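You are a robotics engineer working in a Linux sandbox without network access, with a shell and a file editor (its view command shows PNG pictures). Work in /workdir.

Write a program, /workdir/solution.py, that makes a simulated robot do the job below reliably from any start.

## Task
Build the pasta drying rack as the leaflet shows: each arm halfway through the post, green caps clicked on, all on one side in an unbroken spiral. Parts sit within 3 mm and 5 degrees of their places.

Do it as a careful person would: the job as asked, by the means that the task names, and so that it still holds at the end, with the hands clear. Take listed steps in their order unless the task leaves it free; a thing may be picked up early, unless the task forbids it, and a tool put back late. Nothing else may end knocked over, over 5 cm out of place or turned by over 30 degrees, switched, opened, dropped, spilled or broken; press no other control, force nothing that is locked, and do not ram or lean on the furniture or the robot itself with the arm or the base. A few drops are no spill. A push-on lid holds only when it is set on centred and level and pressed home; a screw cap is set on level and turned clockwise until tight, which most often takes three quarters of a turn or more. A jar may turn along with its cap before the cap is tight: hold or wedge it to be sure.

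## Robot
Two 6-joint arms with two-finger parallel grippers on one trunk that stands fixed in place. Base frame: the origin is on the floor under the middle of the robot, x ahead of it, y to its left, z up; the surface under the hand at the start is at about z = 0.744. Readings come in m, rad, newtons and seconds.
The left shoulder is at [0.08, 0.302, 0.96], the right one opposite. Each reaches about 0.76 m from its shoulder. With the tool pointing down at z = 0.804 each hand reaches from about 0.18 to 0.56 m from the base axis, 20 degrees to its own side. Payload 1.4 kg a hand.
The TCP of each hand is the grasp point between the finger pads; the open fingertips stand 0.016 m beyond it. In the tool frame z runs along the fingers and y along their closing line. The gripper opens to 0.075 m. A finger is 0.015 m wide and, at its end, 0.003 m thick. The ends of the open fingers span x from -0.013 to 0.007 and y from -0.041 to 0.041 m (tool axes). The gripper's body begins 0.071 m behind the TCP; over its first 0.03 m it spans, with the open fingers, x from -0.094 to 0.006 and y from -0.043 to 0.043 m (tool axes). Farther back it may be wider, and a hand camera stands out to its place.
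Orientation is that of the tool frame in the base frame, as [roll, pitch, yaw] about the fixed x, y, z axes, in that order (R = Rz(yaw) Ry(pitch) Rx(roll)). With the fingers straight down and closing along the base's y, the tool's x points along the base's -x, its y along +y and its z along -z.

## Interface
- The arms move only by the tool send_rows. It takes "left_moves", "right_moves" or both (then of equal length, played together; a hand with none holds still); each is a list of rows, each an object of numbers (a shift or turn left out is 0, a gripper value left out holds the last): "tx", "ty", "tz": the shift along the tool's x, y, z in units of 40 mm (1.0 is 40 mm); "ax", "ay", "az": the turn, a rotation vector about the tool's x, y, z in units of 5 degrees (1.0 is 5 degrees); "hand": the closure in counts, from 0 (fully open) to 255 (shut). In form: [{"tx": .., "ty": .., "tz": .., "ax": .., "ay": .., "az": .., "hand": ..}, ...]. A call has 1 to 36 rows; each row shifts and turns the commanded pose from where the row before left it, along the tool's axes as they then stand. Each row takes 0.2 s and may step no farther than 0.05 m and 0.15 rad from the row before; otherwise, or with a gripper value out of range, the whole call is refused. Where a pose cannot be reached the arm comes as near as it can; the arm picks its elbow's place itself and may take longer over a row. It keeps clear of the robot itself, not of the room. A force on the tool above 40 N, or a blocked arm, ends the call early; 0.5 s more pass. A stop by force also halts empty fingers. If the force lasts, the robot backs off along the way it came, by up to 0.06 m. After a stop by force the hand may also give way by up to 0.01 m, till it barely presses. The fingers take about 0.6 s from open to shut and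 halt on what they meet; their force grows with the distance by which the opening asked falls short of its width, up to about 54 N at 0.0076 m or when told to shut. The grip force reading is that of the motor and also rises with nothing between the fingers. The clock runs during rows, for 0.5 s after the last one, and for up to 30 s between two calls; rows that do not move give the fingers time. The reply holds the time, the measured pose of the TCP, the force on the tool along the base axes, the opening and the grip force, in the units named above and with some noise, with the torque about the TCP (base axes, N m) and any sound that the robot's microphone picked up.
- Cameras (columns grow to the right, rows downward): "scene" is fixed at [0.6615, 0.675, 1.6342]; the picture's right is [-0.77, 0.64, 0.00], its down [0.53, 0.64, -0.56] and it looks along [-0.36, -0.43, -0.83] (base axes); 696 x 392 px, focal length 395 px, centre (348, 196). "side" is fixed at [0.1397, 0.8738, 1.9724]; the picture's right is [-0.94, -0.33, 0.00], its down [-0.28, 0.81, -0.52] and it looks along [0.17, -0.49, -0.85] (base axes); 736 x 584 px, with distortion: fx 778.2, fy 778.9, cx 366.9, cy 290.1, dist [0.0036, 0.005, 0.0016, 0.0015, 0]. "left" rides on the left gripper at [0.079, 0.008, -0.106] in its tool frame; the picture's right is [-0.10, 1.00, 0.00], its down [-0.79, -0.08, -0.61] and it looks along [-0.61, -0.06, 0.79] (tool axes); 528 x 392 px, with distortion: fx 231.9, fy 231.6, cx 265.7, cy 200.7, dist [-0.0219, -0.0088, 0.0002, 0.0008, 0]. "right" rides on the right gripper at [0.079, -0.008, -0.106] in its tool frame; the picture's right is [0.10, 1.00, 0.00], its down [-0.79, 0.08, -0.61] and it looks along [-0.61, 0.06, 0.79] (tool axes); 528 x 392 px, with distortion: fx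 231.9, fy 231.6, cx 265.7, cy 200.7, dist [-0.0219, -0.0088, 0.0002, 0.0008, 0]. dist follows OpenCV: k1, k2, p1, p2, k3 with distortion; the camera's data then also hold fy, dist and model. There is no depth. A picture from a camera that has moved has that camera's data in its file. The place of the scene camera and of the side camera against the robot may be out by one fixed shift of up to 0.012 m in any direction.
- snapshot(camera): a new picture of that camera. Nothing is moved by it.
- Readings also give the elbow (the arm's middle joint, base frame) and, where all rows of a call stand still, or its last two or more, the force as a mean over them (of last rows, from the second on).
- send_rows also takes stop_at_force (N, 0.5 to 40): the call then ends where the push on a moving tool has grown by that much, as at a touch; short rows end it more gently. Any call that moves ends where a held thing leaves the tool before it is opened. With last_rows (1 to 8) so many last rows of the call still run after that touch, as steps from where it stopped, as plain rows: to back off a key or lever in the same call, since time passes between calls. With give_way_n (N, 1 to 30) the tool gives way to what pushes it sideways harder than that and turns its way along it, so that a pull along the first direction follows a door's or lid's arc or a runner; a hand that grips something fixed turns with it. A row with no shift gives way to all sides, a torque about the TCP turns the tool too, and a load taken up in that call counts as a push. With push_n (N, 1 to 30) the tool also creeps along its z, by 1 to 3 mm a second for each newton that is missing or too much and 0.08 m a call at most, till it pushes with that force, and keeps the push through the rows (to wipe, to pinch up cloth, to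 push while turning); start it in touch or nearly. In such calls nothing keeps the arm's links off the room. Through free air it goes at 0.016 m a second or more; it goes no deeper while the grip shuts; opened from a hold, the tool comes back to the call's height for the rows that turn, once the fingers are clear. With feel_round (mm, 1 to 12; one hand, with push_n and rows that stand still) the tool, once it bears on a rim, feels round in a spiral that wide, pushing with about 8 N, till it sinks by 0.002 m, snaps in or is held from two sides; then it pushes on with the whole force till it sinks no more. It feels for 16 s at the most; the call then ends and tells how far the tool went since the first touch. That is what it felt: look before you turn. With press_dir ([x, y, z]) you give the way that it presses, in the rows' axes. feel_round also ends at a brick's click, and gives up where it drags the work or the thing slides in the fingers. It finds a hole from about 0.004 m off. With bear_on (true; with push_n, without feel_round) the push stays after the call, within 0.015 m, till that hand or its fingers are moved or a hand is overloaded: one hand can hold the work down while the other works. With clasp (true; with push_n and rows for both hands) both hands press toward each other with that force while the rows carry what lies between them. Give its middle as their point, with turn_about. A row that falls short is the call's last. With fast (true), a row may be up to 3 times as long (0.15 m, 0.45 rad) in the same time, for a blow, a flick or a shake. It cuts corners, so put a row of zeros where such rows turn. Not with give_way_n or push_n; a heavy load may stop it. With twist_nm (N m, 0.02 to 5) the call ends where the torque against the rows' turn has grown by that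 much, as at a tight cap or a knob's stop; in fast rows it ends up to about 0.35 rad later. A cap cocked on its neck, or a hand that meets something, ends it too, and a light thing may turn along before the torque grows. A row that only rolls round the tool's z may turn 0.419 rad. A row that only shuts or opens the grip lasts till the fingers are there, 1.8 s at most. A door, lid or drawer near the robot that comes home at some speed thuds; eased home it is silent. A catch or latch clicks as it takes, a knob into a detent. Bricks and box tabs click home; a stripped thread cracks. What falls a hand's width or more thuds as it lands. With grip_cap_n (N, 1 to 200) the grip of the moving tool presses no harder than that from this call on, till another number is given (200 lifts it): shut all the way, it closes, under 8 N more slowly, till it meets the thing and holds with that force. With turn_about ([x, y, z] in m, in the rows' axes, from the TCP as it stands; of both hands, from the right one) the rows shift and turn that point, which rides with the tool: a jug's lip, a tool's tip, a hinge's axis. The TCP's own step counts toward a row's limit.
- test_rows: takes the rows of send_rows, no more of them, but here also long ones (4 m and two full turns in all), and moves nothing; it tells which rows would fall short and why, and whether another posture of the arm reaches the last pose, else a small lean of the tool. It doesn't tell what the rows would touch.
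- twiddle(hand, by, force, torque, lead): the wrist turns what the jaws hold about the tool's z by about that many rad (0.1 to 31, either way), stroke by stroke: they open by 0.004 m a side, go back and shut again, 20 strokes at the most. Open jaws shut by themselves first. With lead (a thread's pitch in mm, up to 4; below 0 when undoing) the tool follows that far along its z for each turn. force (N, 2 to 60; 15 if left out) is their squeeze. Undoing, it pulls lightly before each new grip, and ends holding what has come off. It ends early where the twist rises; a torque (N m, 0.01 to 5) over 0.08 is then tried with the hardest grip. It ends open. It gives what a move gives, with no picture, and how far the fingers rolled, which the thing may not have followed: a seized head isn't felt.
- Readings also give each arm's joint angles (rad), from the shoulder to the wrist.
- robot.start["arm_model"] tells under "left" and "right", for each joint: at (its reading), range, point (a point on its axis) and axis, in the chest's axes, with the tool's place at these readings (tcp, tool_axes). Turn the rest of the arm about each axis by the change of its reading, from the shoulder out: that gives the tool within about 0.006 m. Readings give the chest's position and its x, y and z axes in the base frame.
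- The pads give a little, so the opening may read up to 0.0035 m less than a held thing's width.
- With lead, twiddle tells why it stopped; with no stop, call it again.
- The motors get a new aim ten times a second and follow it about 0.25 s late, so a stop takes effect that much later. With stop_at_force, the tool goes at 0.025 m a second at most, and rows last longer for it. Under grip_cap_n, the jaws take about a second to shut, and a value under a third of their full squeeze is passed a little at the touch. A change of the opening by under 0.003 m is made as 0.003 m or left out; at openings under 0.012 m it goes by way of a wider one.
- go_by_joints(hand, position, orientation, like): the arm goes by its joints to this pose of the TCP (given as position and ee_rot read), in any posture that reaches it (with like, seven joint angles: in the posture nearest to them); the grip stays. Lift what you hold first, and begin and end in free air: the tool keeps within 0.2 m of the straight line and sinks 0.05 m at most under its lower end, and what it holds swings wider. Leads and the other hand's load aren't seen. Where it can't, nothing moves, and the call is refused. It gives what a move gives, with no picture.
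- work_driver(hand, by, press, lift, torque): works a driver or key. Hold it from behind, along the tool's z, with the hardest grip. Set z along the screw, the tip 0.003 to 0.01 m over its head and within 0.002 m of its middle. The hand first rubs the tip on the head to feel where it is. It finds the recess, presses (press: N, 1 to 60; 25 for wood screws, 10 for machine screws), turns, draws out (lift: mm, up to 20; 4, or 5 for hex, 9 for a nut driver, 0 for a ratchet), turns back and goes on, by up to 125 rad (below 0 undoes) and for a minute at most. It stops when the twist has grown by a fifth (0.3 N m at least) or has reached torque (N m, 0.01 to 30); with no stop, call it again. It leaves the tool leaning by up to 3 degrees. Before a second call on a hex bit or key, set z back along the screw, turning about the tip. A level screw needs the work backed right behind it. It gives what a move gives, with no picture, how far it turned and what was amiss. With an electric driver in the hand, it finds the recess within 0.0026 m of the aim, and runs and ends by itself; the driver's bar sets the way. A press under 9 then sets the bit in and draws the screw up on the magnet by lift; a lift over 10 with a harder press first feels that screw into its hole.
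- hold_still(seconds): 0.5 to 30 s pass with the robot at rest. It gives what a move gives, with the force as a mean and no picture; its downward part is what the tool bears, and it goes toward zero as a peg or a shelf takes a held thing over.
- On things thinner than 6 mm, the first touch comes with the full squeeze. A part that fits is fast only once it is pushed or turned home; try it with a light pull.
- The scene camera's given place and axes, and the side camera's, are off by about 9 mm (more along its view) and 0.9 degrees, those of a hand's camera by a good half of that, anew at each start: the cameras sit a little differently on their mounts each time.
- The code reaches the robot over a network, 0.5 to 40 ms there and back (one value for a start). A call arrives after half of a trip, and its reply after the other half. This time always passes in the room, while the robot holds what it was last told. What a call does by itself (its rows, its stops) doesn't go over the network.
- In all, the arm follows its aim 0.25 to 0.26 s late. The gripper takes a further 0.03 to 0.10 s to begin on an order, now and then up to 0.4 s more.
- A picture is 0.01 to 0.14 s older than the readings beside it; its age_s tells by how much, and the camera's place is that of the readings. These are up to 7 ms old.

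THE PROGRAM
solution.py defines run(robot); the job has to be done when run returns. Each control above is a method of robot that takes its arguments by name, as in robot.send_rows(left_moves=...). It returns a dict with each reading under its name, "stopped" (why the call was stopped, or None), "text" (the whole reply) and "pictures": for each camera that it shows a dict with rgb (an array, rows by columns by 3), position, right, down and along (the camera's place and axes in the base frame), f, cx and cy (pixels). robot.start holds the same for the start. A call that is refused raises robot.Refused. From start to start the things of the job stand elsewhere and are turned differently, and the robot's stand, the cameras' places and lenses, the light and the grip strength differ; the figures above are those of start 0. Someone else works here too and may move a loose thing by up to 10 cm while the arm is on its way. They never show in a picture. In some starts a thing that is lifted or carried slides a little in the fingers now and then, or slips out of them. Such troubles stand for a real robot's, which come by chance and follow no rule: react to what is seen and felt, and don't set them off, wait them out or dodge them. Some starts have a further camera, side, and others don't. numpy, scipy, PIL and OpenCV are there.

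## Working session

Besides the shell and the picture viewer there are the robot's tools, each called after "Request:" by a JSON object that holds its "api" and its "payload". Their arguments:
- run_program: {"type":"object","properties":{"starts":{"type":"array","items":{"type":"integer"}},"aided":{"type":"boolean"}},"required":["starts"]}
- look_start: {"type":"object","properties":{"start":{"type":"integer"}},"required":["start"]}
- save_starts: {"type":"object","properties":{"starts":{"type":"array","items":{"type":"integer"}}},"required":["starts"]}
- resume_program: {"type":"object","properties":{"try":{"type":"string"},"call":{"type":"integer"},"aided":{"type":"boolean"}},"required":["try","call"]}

Start 0 reads:
time_s: 0.0
left_position: [0.3394, 0.3267, 0.9775]
left_ee_rot: [3.138, -0.002, -3.142]
left_ft_force: [0.0, 0.3, 0.0]
left_torque: [-0.01, 0.03, 0.0]
left_grip_width: 0.0749
left_grip_force: 0.0
left_joint angles: [-0.08, 0.201, 0.0, 1.614, 1.326, 1.574, -0.08]
left_elbow: [0.133, 0.3059, 1.219]
right_position: [0.2714, 0.0005, 0.9769]
right_ee_rot: [3.14, -0.007, -3.136]
right_ft_force: [0.7, -0.5, -0.8]
right_torque: [0.02, -0.03, -0.01]
right_grip_width: 0.0749
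right_grip_force: 0.2
right_joint angles: [0.864, 0.49, 0.0, 1.225, 1.429, 1.566, 0.859]
right_elbow: [0.154, -0.1901, 1.193]
chest position: [-0.0, -0.0, 0.9599]
chest axes: [[1.0, 0.0, 0.0], [0.0, 1.0, 0.0], [0.0, 0.0, 1.0]]
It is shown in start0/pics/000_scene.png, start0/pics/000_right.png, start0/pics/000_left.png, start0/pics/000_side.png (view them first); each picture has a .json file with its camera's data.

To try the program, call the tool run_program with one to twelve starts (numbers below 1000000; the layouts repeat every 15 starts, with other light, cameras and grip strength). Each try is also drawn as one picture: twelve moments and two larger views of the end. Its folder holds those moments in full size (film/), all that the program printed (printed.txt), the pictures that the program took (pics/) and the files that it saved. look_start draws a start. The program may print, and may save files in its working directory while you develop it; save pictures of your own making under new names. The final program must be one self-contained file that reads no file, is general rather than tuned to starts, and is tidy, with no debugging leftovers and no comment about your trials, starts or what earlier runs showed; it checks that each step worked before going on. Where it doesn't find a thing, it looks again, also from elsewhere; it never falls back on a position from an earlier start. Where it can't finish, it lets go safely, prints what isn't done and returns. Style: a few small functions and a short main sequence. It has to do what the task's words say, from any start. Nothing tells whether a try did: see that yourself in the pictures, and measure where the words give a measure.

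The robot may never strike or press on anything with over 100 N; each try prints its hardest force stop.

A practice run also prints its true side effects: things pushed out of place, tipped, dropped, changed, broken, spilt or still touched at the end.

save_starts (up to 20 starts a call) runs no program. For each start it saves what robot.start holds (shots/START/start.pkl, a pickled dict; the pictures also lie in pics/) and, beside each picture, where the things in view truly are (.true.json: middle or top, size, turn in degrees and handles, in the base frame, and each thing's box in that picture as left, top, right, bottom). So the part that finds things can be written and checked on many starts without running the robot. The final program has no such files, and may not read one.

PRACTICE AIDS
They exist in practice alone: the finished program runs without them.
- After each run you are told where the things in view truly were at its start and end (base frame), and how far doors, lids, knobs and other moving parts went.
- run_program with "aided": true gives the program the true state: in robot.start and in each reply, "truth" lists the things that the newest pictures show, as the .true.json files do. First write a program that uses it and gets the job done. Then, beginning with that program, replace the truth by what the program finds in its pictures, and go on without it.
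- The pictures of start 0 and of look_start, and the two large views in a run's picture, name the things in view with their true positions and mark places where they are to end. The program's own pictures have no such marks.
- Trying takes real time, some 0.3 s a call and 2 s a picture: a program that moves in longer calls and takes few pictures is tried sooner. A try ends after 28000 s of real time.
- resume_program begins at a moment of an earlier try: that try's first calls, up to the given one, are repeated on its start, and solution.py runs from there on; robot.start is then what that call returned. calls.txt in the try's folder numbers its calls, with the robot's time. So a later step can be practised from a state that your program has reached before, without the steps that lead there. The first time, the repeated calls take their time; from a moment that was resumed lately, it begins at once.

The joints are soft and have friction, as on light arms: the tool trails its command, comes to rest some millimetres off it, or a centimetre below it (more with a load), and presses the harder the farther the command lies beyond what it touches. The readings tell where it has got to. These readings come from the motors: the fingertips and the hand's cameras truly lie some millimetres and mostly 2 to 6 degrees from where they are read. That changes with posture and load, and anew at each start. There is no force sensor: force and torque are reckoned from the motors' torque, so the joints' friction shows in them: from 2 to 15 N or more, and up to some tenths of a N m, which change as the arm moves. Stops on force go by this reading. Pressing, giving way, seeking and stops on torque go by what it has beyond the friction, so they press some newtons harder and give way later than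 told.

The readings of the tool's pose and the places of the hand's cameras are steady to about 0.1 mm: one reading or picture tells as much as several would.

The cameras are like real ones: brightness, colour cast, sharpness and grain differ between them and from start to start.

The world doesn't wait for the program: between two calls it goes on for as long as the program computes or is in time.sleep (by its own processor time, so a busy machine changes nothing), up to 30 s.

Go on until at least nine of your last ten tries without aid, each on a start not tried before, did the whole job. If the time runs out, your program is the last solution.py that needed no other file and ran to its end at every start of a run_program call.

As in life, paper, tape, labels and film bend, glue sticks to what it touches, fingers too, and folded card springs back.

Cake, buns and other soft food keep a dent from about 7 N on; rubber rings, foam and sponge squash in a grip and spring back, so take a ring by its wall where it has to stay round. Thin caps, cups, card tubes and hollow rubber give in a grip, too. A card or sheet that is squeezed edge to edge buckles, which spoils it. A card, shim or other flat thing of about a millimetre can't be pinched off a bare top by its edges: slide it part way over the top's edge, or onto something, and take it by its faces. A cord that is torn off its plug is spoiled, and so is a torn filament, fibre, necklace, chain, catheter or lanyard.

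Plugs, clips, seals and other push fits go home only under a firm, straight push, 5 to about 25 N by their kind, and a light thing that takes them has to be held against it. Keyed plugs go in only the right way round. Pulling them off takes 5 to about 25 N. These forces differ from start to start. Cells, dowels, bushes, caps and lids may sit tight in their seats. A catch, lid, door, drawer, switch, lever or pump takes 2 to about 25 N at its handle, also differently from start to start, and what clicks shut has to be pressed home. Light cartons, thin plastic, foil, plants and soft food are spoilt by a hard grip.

```bash
cd /workdir && ls -laR . | head -50 && for f in start0/pics/*.json; do echo $f; cat $f; echo; done; nproc; free -g; python3 -c "import cv2, scipy, numpy; print(cv2.__version__, scipy.__version__, numpy.__version__)"
```

```text
.:
total 16
drwxr-xr-x  4 agent agent 4096 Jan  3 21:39 .
drwxr-xr-x 22 root  root  4096 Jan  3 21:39 ..
drwxr-xr-x  2 agent agent 4096 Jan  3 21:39 pics
drwxr-xr-x  3 agent agent 4096 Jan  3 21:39 start0

./pics:
total 8
drwxr-xr-x 2 agent agent 4096 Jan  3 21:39 .
drwxr-xr-x 4 agent agent 4096 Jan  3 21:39 ..

./start0:
total 12
drwxr-xr-x 3 agent agent 4096 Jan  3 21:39 .
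drwxr-xr-x 4 agent agent 4096 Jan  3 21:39 ..
drwxr-xr-x 2 agent agent 4096 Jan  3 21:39 pics

./start0/pics:
total 1644
drwxr-xr-x 2 agent agent   4096 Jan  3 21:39 .
drwxr-xr-x 3 agent agent   4096 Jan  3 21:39 ..
-rw-r--r-- 1 agent agent    278 Jan  1  1970 000_left.json
-rw-r--r-- 1 agent agent 308141 Jan  1  1970 000_left.png
-rw-r--r-- 1 agent agent    277 Jan  1  1970 000_right.json
-rw-r--r-- 1 agent agent 305208 Jan  1  1970 000_right.png
-rw-r--r-- 1 agent agent    196 Jan  1  1970 000_scene.json
-rw-r--r-- 1 agent agent 456861 Jan  1  1970 000_scene.png
-rw-r--r-- 1 agent agent    274 Jan  1  1970 000_side.json
-rw-r--r-- 1 agent agent 578970 Jan  1  1970 000_side.png
start0/pics/000_left.json
{"position": [0.2607, 0.3328, 1.0844], "right": [0.0973, 0.9952, 0.0039], "down": [0.7887, -0.0795, 0.6096], "along": [0.6071, -0.0562, -0.7927], "f": 231.9, "cx": 265.7, "cy": 200.7, "fy": 231.6, "dist": [-0.0219, -0.0088, 0.0002, 0.0008, 0], "model": "radial", "age_s": 0.033}
start0/pics/000_right.json
{"position": [0.1929, -0.0084, 1.0835], "right": [-0.1026, 0.9947, 0.0036], "down": [0.7912, 0.0794, 0.6063], "along": [0.6028, 0.065, -0.7952], "f": 231.9, "cx": 265.7, "cy": 200.7, "fy": 231.6, "dist": [-0.0219, -0.0088, 0.0002, 0.0008, 0], "model": "radial", "age_s": 0.045}
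start0/pics/000_scene.json
{"position": [0.6615, 0.675, 1.6342], "right": [-0.7653, 0.6436, 0.0], "down": [0.5341, 0.6352, -0.5579], "along": [-0.3591, -0.427, -0.8299], "f": 395.3, "cx": 348.0, "cy": 196.0, "age_s": 0.035}
start0/pics/000_side.json
{"position": [0.1397, 0.8738, 1.9724], "right": [-0.9444, -0.3288, 0.0], "down": [-0.2811, 0.8075, -0.5185], "along": [0.1705, -0.4897, -0.855], "f": 778.2, "cx": 366.9, "cy": 290.1, "fy": 778.9, "dist": [0.0036, 0.005, 0.0016, 0.0015, 0], "model": "radial", "age_s": 0.029}
2
               total        used        free      shared  buff/cache   available
Mem:               3           0           3           0           0           3
Swap:              0           0           0
4.12.0 1.16.1 2.3.5
```

View /workdir/start0/pics/000_scene.png

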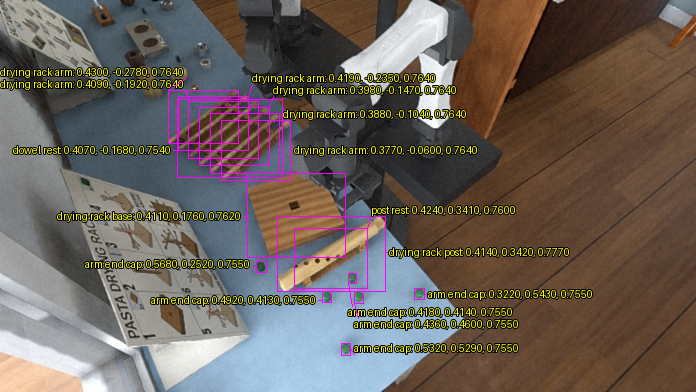

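View /workdir/start0/pics/000_right.png

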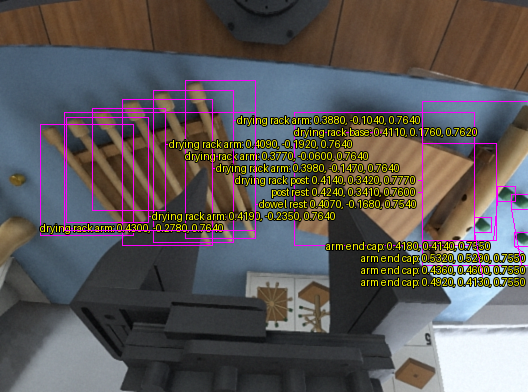

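View /workdir/start0/pics/000_left.png

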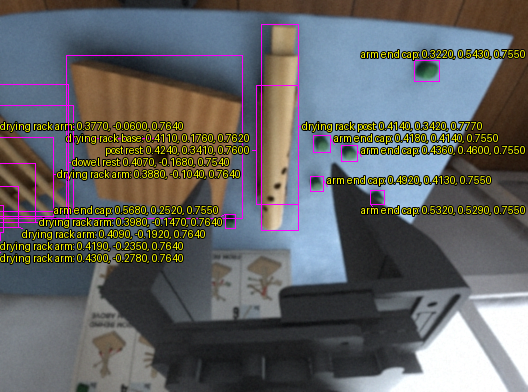

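View /workdir/start0/pics/000_side.png

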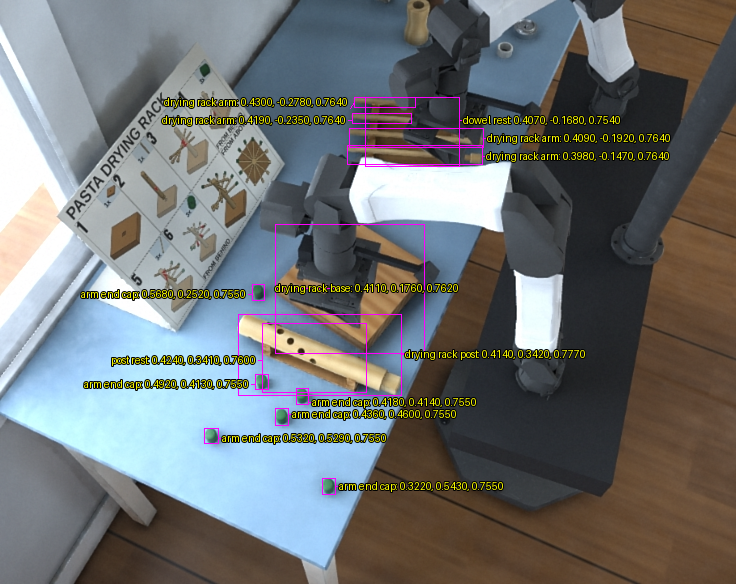

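Request:
{"api": "save_starts", "payload": {"starts": [0,1,2,3,4,5,6,7,8,9,10,11,12,13,14]}}

```text
shots/0: start.pkl, pics/000_scene.true.json, pics/000_right.true.json, pics/000_left.true.json, pics/000_side.true.json
shots/1: start.pkl, pics/000_scene.true.json, pics/000_right.true.json, pics/000_left.true.json, pics/000_side.true.json
shots/2: start.pkl, pics/000_scene.true.json, pics/000_right.true.json, pics/000_left.true.json, pics/000_side.true.json
shots/3: start.pkl, pics/000_scene.true.json, pics/000_right.true.json, pics/000_left.true.json, pics/000_side.true.json
shots/4: start.pkl, pics/000_scene.true.json, pics/000_right.true.json, pics/000_left.true.json, pics/000_side.true.json
shots/5: start.pkl, pics/000_scene.true.json, pics/000_right.true.json, pics/000_left.true.json, pics/000_side.true.json
shots/6: start.pkl, pics/000_scene.true.json, pics/000_right.true.json, pics/000_left.true.json, pics/000_side.true.json
shots/7: start.pkl, pics/000_scene.true.json, pics/000_right.true.json, pics/000_left.true.json, pics/000_side.true.json
shots/8: start.pkl, pics/000_scene.true.json, pics/000_right.true.json, pics/000_left.true.json, pics/000_side.true.json
shots/9: start.pkl, pics/000_scene.true.json, pics/000_right.true.json, pics/000_left.true.json, pics/000_side.true.json
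shots/10: start.pkl, pics/000_scene.true.json, pics/000_right.true.json, pics/000_left.true.json, pics/000_side.true.json
shots/11: start.pkl, pics/000_scene.true.json, pics/000_right.true.json, pics/000_left.true.json, pics/000_side.true.json
shots/12: start.pkl, pics/000_scene.true.json, pics/000_right.true.json, pics/000_left.true.json, pics/000_side.true.json
shots/13: start.pkl, pics/000_scene.true.json, pics/000_right.true.json, pics/000_left.true.json, pics/000_side.true.json
shots/14: start.pkl, pics/000_scene.true.json, pics/000_right.true.json, pics/000_left.true.json, pics/000_side.true.json
```

```bash
cd /workdir && ls -la shots/0 shots/0/pics && cat shots/0/pics/000_scene.true.json && python3 -c "
import pickle
d=pickle.load(open('shots/0/start.pkl','rb'))
for k,v in d.items():
    if k=='pictures':
        for c,p in v.items():
            print(c,{a:(b if a!='rgb' else b.shape) for a,b in p.items()})
    else: print(k,':',v)
"
```

```text
shots/0:
total 3292
drwxr-xr-x  3 agent agent    4096 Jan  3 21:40 .
drwxr-xr-x 17 agent agent    4096 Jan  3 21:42 ..
drwxr-xr-x  2 agent agent    4096 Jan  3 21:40 pics
-rw-r--r--  1 agent agent 3355164 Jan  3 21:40 start.pkl

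shots/0/pics:
total 1636
drwxr-xr-x 2 agent agent   4096 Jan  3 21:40 .
drwxr-xr-x 3 agent agent   4096 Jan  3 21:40 ..
-rw-r--r-- 1 agent agent    278 Jan  1  1970 000_left.json
-rw-r--r-- 1 agent agent 295418 Jan  1  1970 000_left.png
-rw-r--r-- 1 agent agent   2790 Jan  1  1970 000_left.true.json
-rw-r--r-- 1 agent agent    277 Jan  1  1970 000_right.json
-rw-r--r-- 1 agent agent 297257 Jan  1  1970 000_right.png
-rw-r--r-- 1 agent agent   2739 Jan  1  1970 000_right.true.json
-rw-r--r-- 1 agent agent    196 Jan  1  1970 000_scene.json
-rw-r--r-- 1 agent agent 451293 Jan  1  1970 000_scene.png
-rw-r--r-- 1 agent agent   2801 Jan  1  1970 000_scene.true.json
-rw-r--r-- 1 agent agent    274 Jan  1  1970 000_side.json
-rw-r--r-- 1 agent agent 579189 Jan  1  1970 000_side.png
-rw-r--r-- 1 agent agent   2744 Jan  1  1970 000_side.true.json
{"time_s": 0.0, "things": [{"name": "drying rack base", "centre": [0.411, 0.176, 0.762], "size": [0.2, 0.2, 0.036], "yaw": -17.0, "tilt": 0, "foot_top_z": [0.744, 0.78], "box": [247, 173, 345, 257]}, {"name": "drying rack post", "centre": [0.414, 0.342, 0.777], "size": [0.038, 0.038, 0.295], "yaw": -95.0, "tilt": 90, "foot_top_z": [0.757, 0.796], "box": [277, 216, 385, 291]}, {"name": "drying rack arm", "centre": [0.377, -0.06, 0.764], "size": [0.02, 0.02, 0.272], "yaw": -76.0, "tilt": 90, "foot_top_z": [0.753, 0.774], "box": [221, 120, 290, 180]}, {"name": "drying rack arm", "centre": [0.388, -0.104, 0.764], "size": [0.02, 0.02, 0.272], "yaw": -76.0, "tilt": 90, "foot_top_z": [0.753, 0.774], "box": [210, 113, 279, 173]}, {"name": "drying rack arm", "centre": [0.398, -0.147, 0.764], "size": [0.02, 0.02, 0.272], "yaw": -76.0, "tilt": 90, "foot_top_z": [0.753, 0.774], "box": [199, 107, 269, 165]}, {"name": "drying rack arm", "centre": [0.409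, -0.192, 0.764], "size": [0.02, 0.02, 0.272], "yaw": -76.0, "tilt": 90, "foot_top_z": [0.753, 0.774], "box": [188, 101, 258, 158]}, {"name": "drying rack arm", "centre": [0.419, -0.235, 0.764], "size": [0.02, 0.02, 0.272], "yaw": -76.0, "tilt": 90, "foot_top_z": [0.753, 0.774], "box": [178, 96, 248, 150]}, {"name": "drying rack arm", "centre": [0.43, -0.278, 0.764], "size": [0.02, 0.02, 0.272], "yaw": -76.0, "tilt": 90, "foot_top_z": [0.753, 0.774], "box": [168, 90, 238, 143]}, {"name": "arm end cap", "centre": [0.418, 0.414, 0.755], "size": [0.02, 0.02, 0.022], "yaw": -100.0, "tilt": 0, "foot_top_z": [0.744, 0.766], "box": [348, 273, 356, 283]}, {"name": "arm end cap", "centre": [0.322, 0.543, 0.755], "size": [0.02, 0.02, 0.022], "yaw": -92.0, "tilt": 0, "foot_top_z": [0.744, 0.766], "box": [414, 288, 424, 299]}, {"name": "arm end cap", "centre": [0.532, 0.529, 0.755], "size": [0.02, 0.02, 0.022], "yaw": 78.0, "tilt": 0, "foot_top_z": [0.744, 0.766], "box": [341, 343, 350, 355]}, {"name": "arm end cap", "centre": [0.436, 0.46, 0.755], "size": [0.02, 0.02, 0.022], "yaw": -40.0, "tilt": 0, "foot_top_z": [0.744, 0.766], "box": [354, 291, 363, 303]}, {"name": "arm end cap", "centre": [0.492, 0.413, 0.755], "size": [0.02, 0.02, 0.022], "yaw": -110.0, "tilt": 0, "foot_top_z": [0.744, 0.766], "box": [322, 291, 331, 302]}, {"name": "arm end cap", "centre": [0.568, 0.252, 0.755], "size": [0.02, 0.02, 0.022], "yaw": 35.0, "tilt": 0, "foot_top_z": [0.744, 0.766], "box": [256, 261, 266, 272]}, {"name": "post rest", "centre": [0.424, 0.341, 0.76], "size": [0.054, 0.18, 0.033], "yaw": -95.0, "tilt": 0, "foot_top_z": [0.744, 0.777], "box": [294, 228, 367, 288]}, {"name": "dowel rest", "centre": [0.407, -0.168, 0.754], "size": [0.253, 0.19, 0.02], "yaw": -76.0, "tilt": 0, "foot_top_z":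 [0.744, 0.764], "box": [177, 99, 282, 177]}]}stopped : None
text : time_s: 0.0
left_position: [0.3394, 0.3267, 0.9775]
left_ee_rot: [3.138, -0.002, -3.142]
left_ft_force: [0.0, 0.3, 0.0]
left_torque: [-0.01, 0.03, 0.0]
left_grip_width: 0.0749
left_grip_force: 0.0
left_joint angles: [-0.08, 0.201, 0.0, 1.614, 1.326, 1.574, -0.08]
left_elbow: [0.133, 0.3059, 1.219]
right_position: [0.2714, 0.0005, 0.9769]
right_ee_rot: [3.14, -0.007, -3.136]
right_ft_force: [0.7, -0.5, -0.8]
right_torque: [0.02, -0.03, -0.01]
right_grip_width: 0.0749
right_grip_force: 0.2
right_joint angles: [0.864, 0.49, 0.0, 1.225, 1.429, 1.566, 0.859]
right_elbow: [0.154, -0.1901, 1.193]
chest position: [-0.0, -0.0, 0.9599]
chest axes: [[1.0, 0.0, 0.0], [0.0, 1.0, 0.0], [0.0, 0.0, 1.0]]
time_s : 0.0
left_position : [0.3394, 0.3267, 0.9775]
left_ee_rot : [3.138, -0.002, -3.142]
left_ft_force : [0.0, 0.3, 0.0]
left_torque : [-0.01, 0.03, 0.0]
left_grip_width : 0.0749
left_grip_force : 0.0
left_joint angles : [-0.08, 0.201, 0.0, 1.614, 1.326, 1.574, -0.08]
left_elbow : [0.133, 0.3059, 1.219]
right_position : [0.2714, 0.0005, 0.9769]
right_ee_rot : [3.14, -0.007, -3.136]
right_ft_force : [0.7, -0.5, -0.8]
right_torque : [0.02, -0.03, -0.01]
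right_grip_width : 0.0749
right_grip_force : 0.2
right_joint angles : [0.864, 0.49, 0.0, 1.225, 1.429, 1.566, 0.859]
right_elbow : [0.154, -0.1901, 1.193]
chest position : [-0.0, -0.0, 0.9599]
chest axes : [[1.0, 0.0, 0.0], [0.0, 1.0, 0.0], [0.0, 0.0, 1.0]]
scene {'position': array([0.6615, 0.675 , 1.6342]), 'right': array([-0.7653,  0.6436,  0.    ]), 'down': array([ 0.5341,  0.6352, -0.5579]), 'along': array([-0.3591, -0.427 , -0.8299]), 'f': 395.3, 'cx': 348.0, 'cy': 196.0, 'age_s': 0.035, 'rgb': (392, 696, 3)}
right {'position': array([ 0.1929, -0.0084,  1.0835]), 'right': array([-0.1026,  0.9947,  0.0036]), 'down': array([0.7912, 0.0794, 0.6063]), 'along': array([ 0.6028,  0.065 , -0.7952]), 'f': 231.9, 'cx': 265.7, 'cy': 200.7, 'fy': 231.6, 'dist': array([-0.0219, -0.0088,  0.0002,  0.0008,  0.    ]), 'model': 'radial', 'age_s': 0.045, 'rgb': (392, 528, 3)}
left {'position': array([0.2607, 0.3328, 1.0844]), 'right': array([0.0973, 0.9952, 0.0039]), 'down': array([ 0.7887, -0.0795,  0.6096]), 'along': array([ 0.6071, -0.0562, -0.7927]), 'f': 231.9, 'cx': 265.7, 'cy': 200.7, 'fy': 231.6, 'dist': array([-0.0219, -0.0088,  0.0002,  0.0008,  0.    ]), 'model': 'radial', 'age_s': 0.033, 'rgb': (392, 528, 3)}
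side {'position': array([0.1397, 0.8738, 1.9724]), 'right': array([-0.9444, -0.3288,  0.    ]), 'down': array([-0.2811,  0.8075, -0.5185]), 'along': array([ 0.1705, -0.4897, -0.855 ]), 'f': 778.2, 'cx': 366.9, 'cy': 290.1, 'fy': 778.9, 'dist': array([0.0036, 0.005 , 0.0016, 0.0015, 0.    ]), 'model': 'radial', 'age_s': 0.029, 'rgb': (584, 736, 3)}
arm_model : {'left': {'at': [-0.08098, 0.20106, 0.0, 1.61495, 1.32715, 1.57376, -0.08098], 'range': [[-2.58309, 3.01942], [-1.53589, 2.05949], [0.0, 0.0], [0.03491, 3.05433], [-1.53589, 1.53589], [0.03491, 3.10669], [-2.05949, 2.05949]], 'point': [[0.06, 0.3, -0.0409], [0.0799, 0.3016, 0.0], [0.0799, 0.3016, 0.0], [0.1325, 0.3059, 0.2587], [0.3839, 0.3263, 0.2574], [0.4232, 0.3295, 0.1833], [0.3837, 0.3264, 0.1481]], 'axis': [[0.0, 0.0, -1.0], [-0.0809, 0.9967, 0.0], [0.0, 0.0, 0.0], [-0.0809, 0.9967, 0.0], [-0.0809, 0.9967, 0.0], [0.9967, 0.0809, -0.0017], [0.0019, -0.0028, 1.0]], 'slides': [False, False, False, False, False, False, False], 'tcp': [0.3395, 0.3267, 0.0172], 'tool_axes': [[-1.0, -0.0001, 0.0019], [-0.0001, 1.0, 0.0028], [-0.0019, 0.0028, -1.0]]}, 'right': {'at': [0.86429, 0.49044, 0.0, 1.22574, 1.4289, 1.56486, 0.85923], 'range': [[-2.58309, 3.01942], [-1.53589, 2.05949], [0.0, 0.0], [0.03491, 3.05433], [-1.53589, 1.53589], [0.03491, 3.10669], [-2.05949, 2.05949]], 'point': [[0.06, -0.3, -0.0409], [0.073, -0.2848, 0.0], [0.073, -0.2848, 0.0], [0.1537, -0.1902, 0.2329], [0.3167, 0.0008, 0.2568], [0.3422, 0.0307, 0.1826], [0.3163, 0.0007, 0.1475]], 'axis': [[0.0, 0.0, 1.0], [-0.7607, 0.6491, 0.0], [0.0, 0.0, 0.0], [-0.7607, 0.6491, 0.0], [-0.7607, 0.6491, 0.0], [-0.6491, -0.7607, 0.0034], [-0.0068, 0.0013, -1.0]], 'slides': [False, False, False, False, False, False, False], 'tcp': [0.2714, 0.0006, 0.0168], 'tool_axes':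 [[-1.0, -0.005, 0.0068], [-0.005, 1.0, 0.0013], [-0.0068, 0.0013, -1.0]]}}
```

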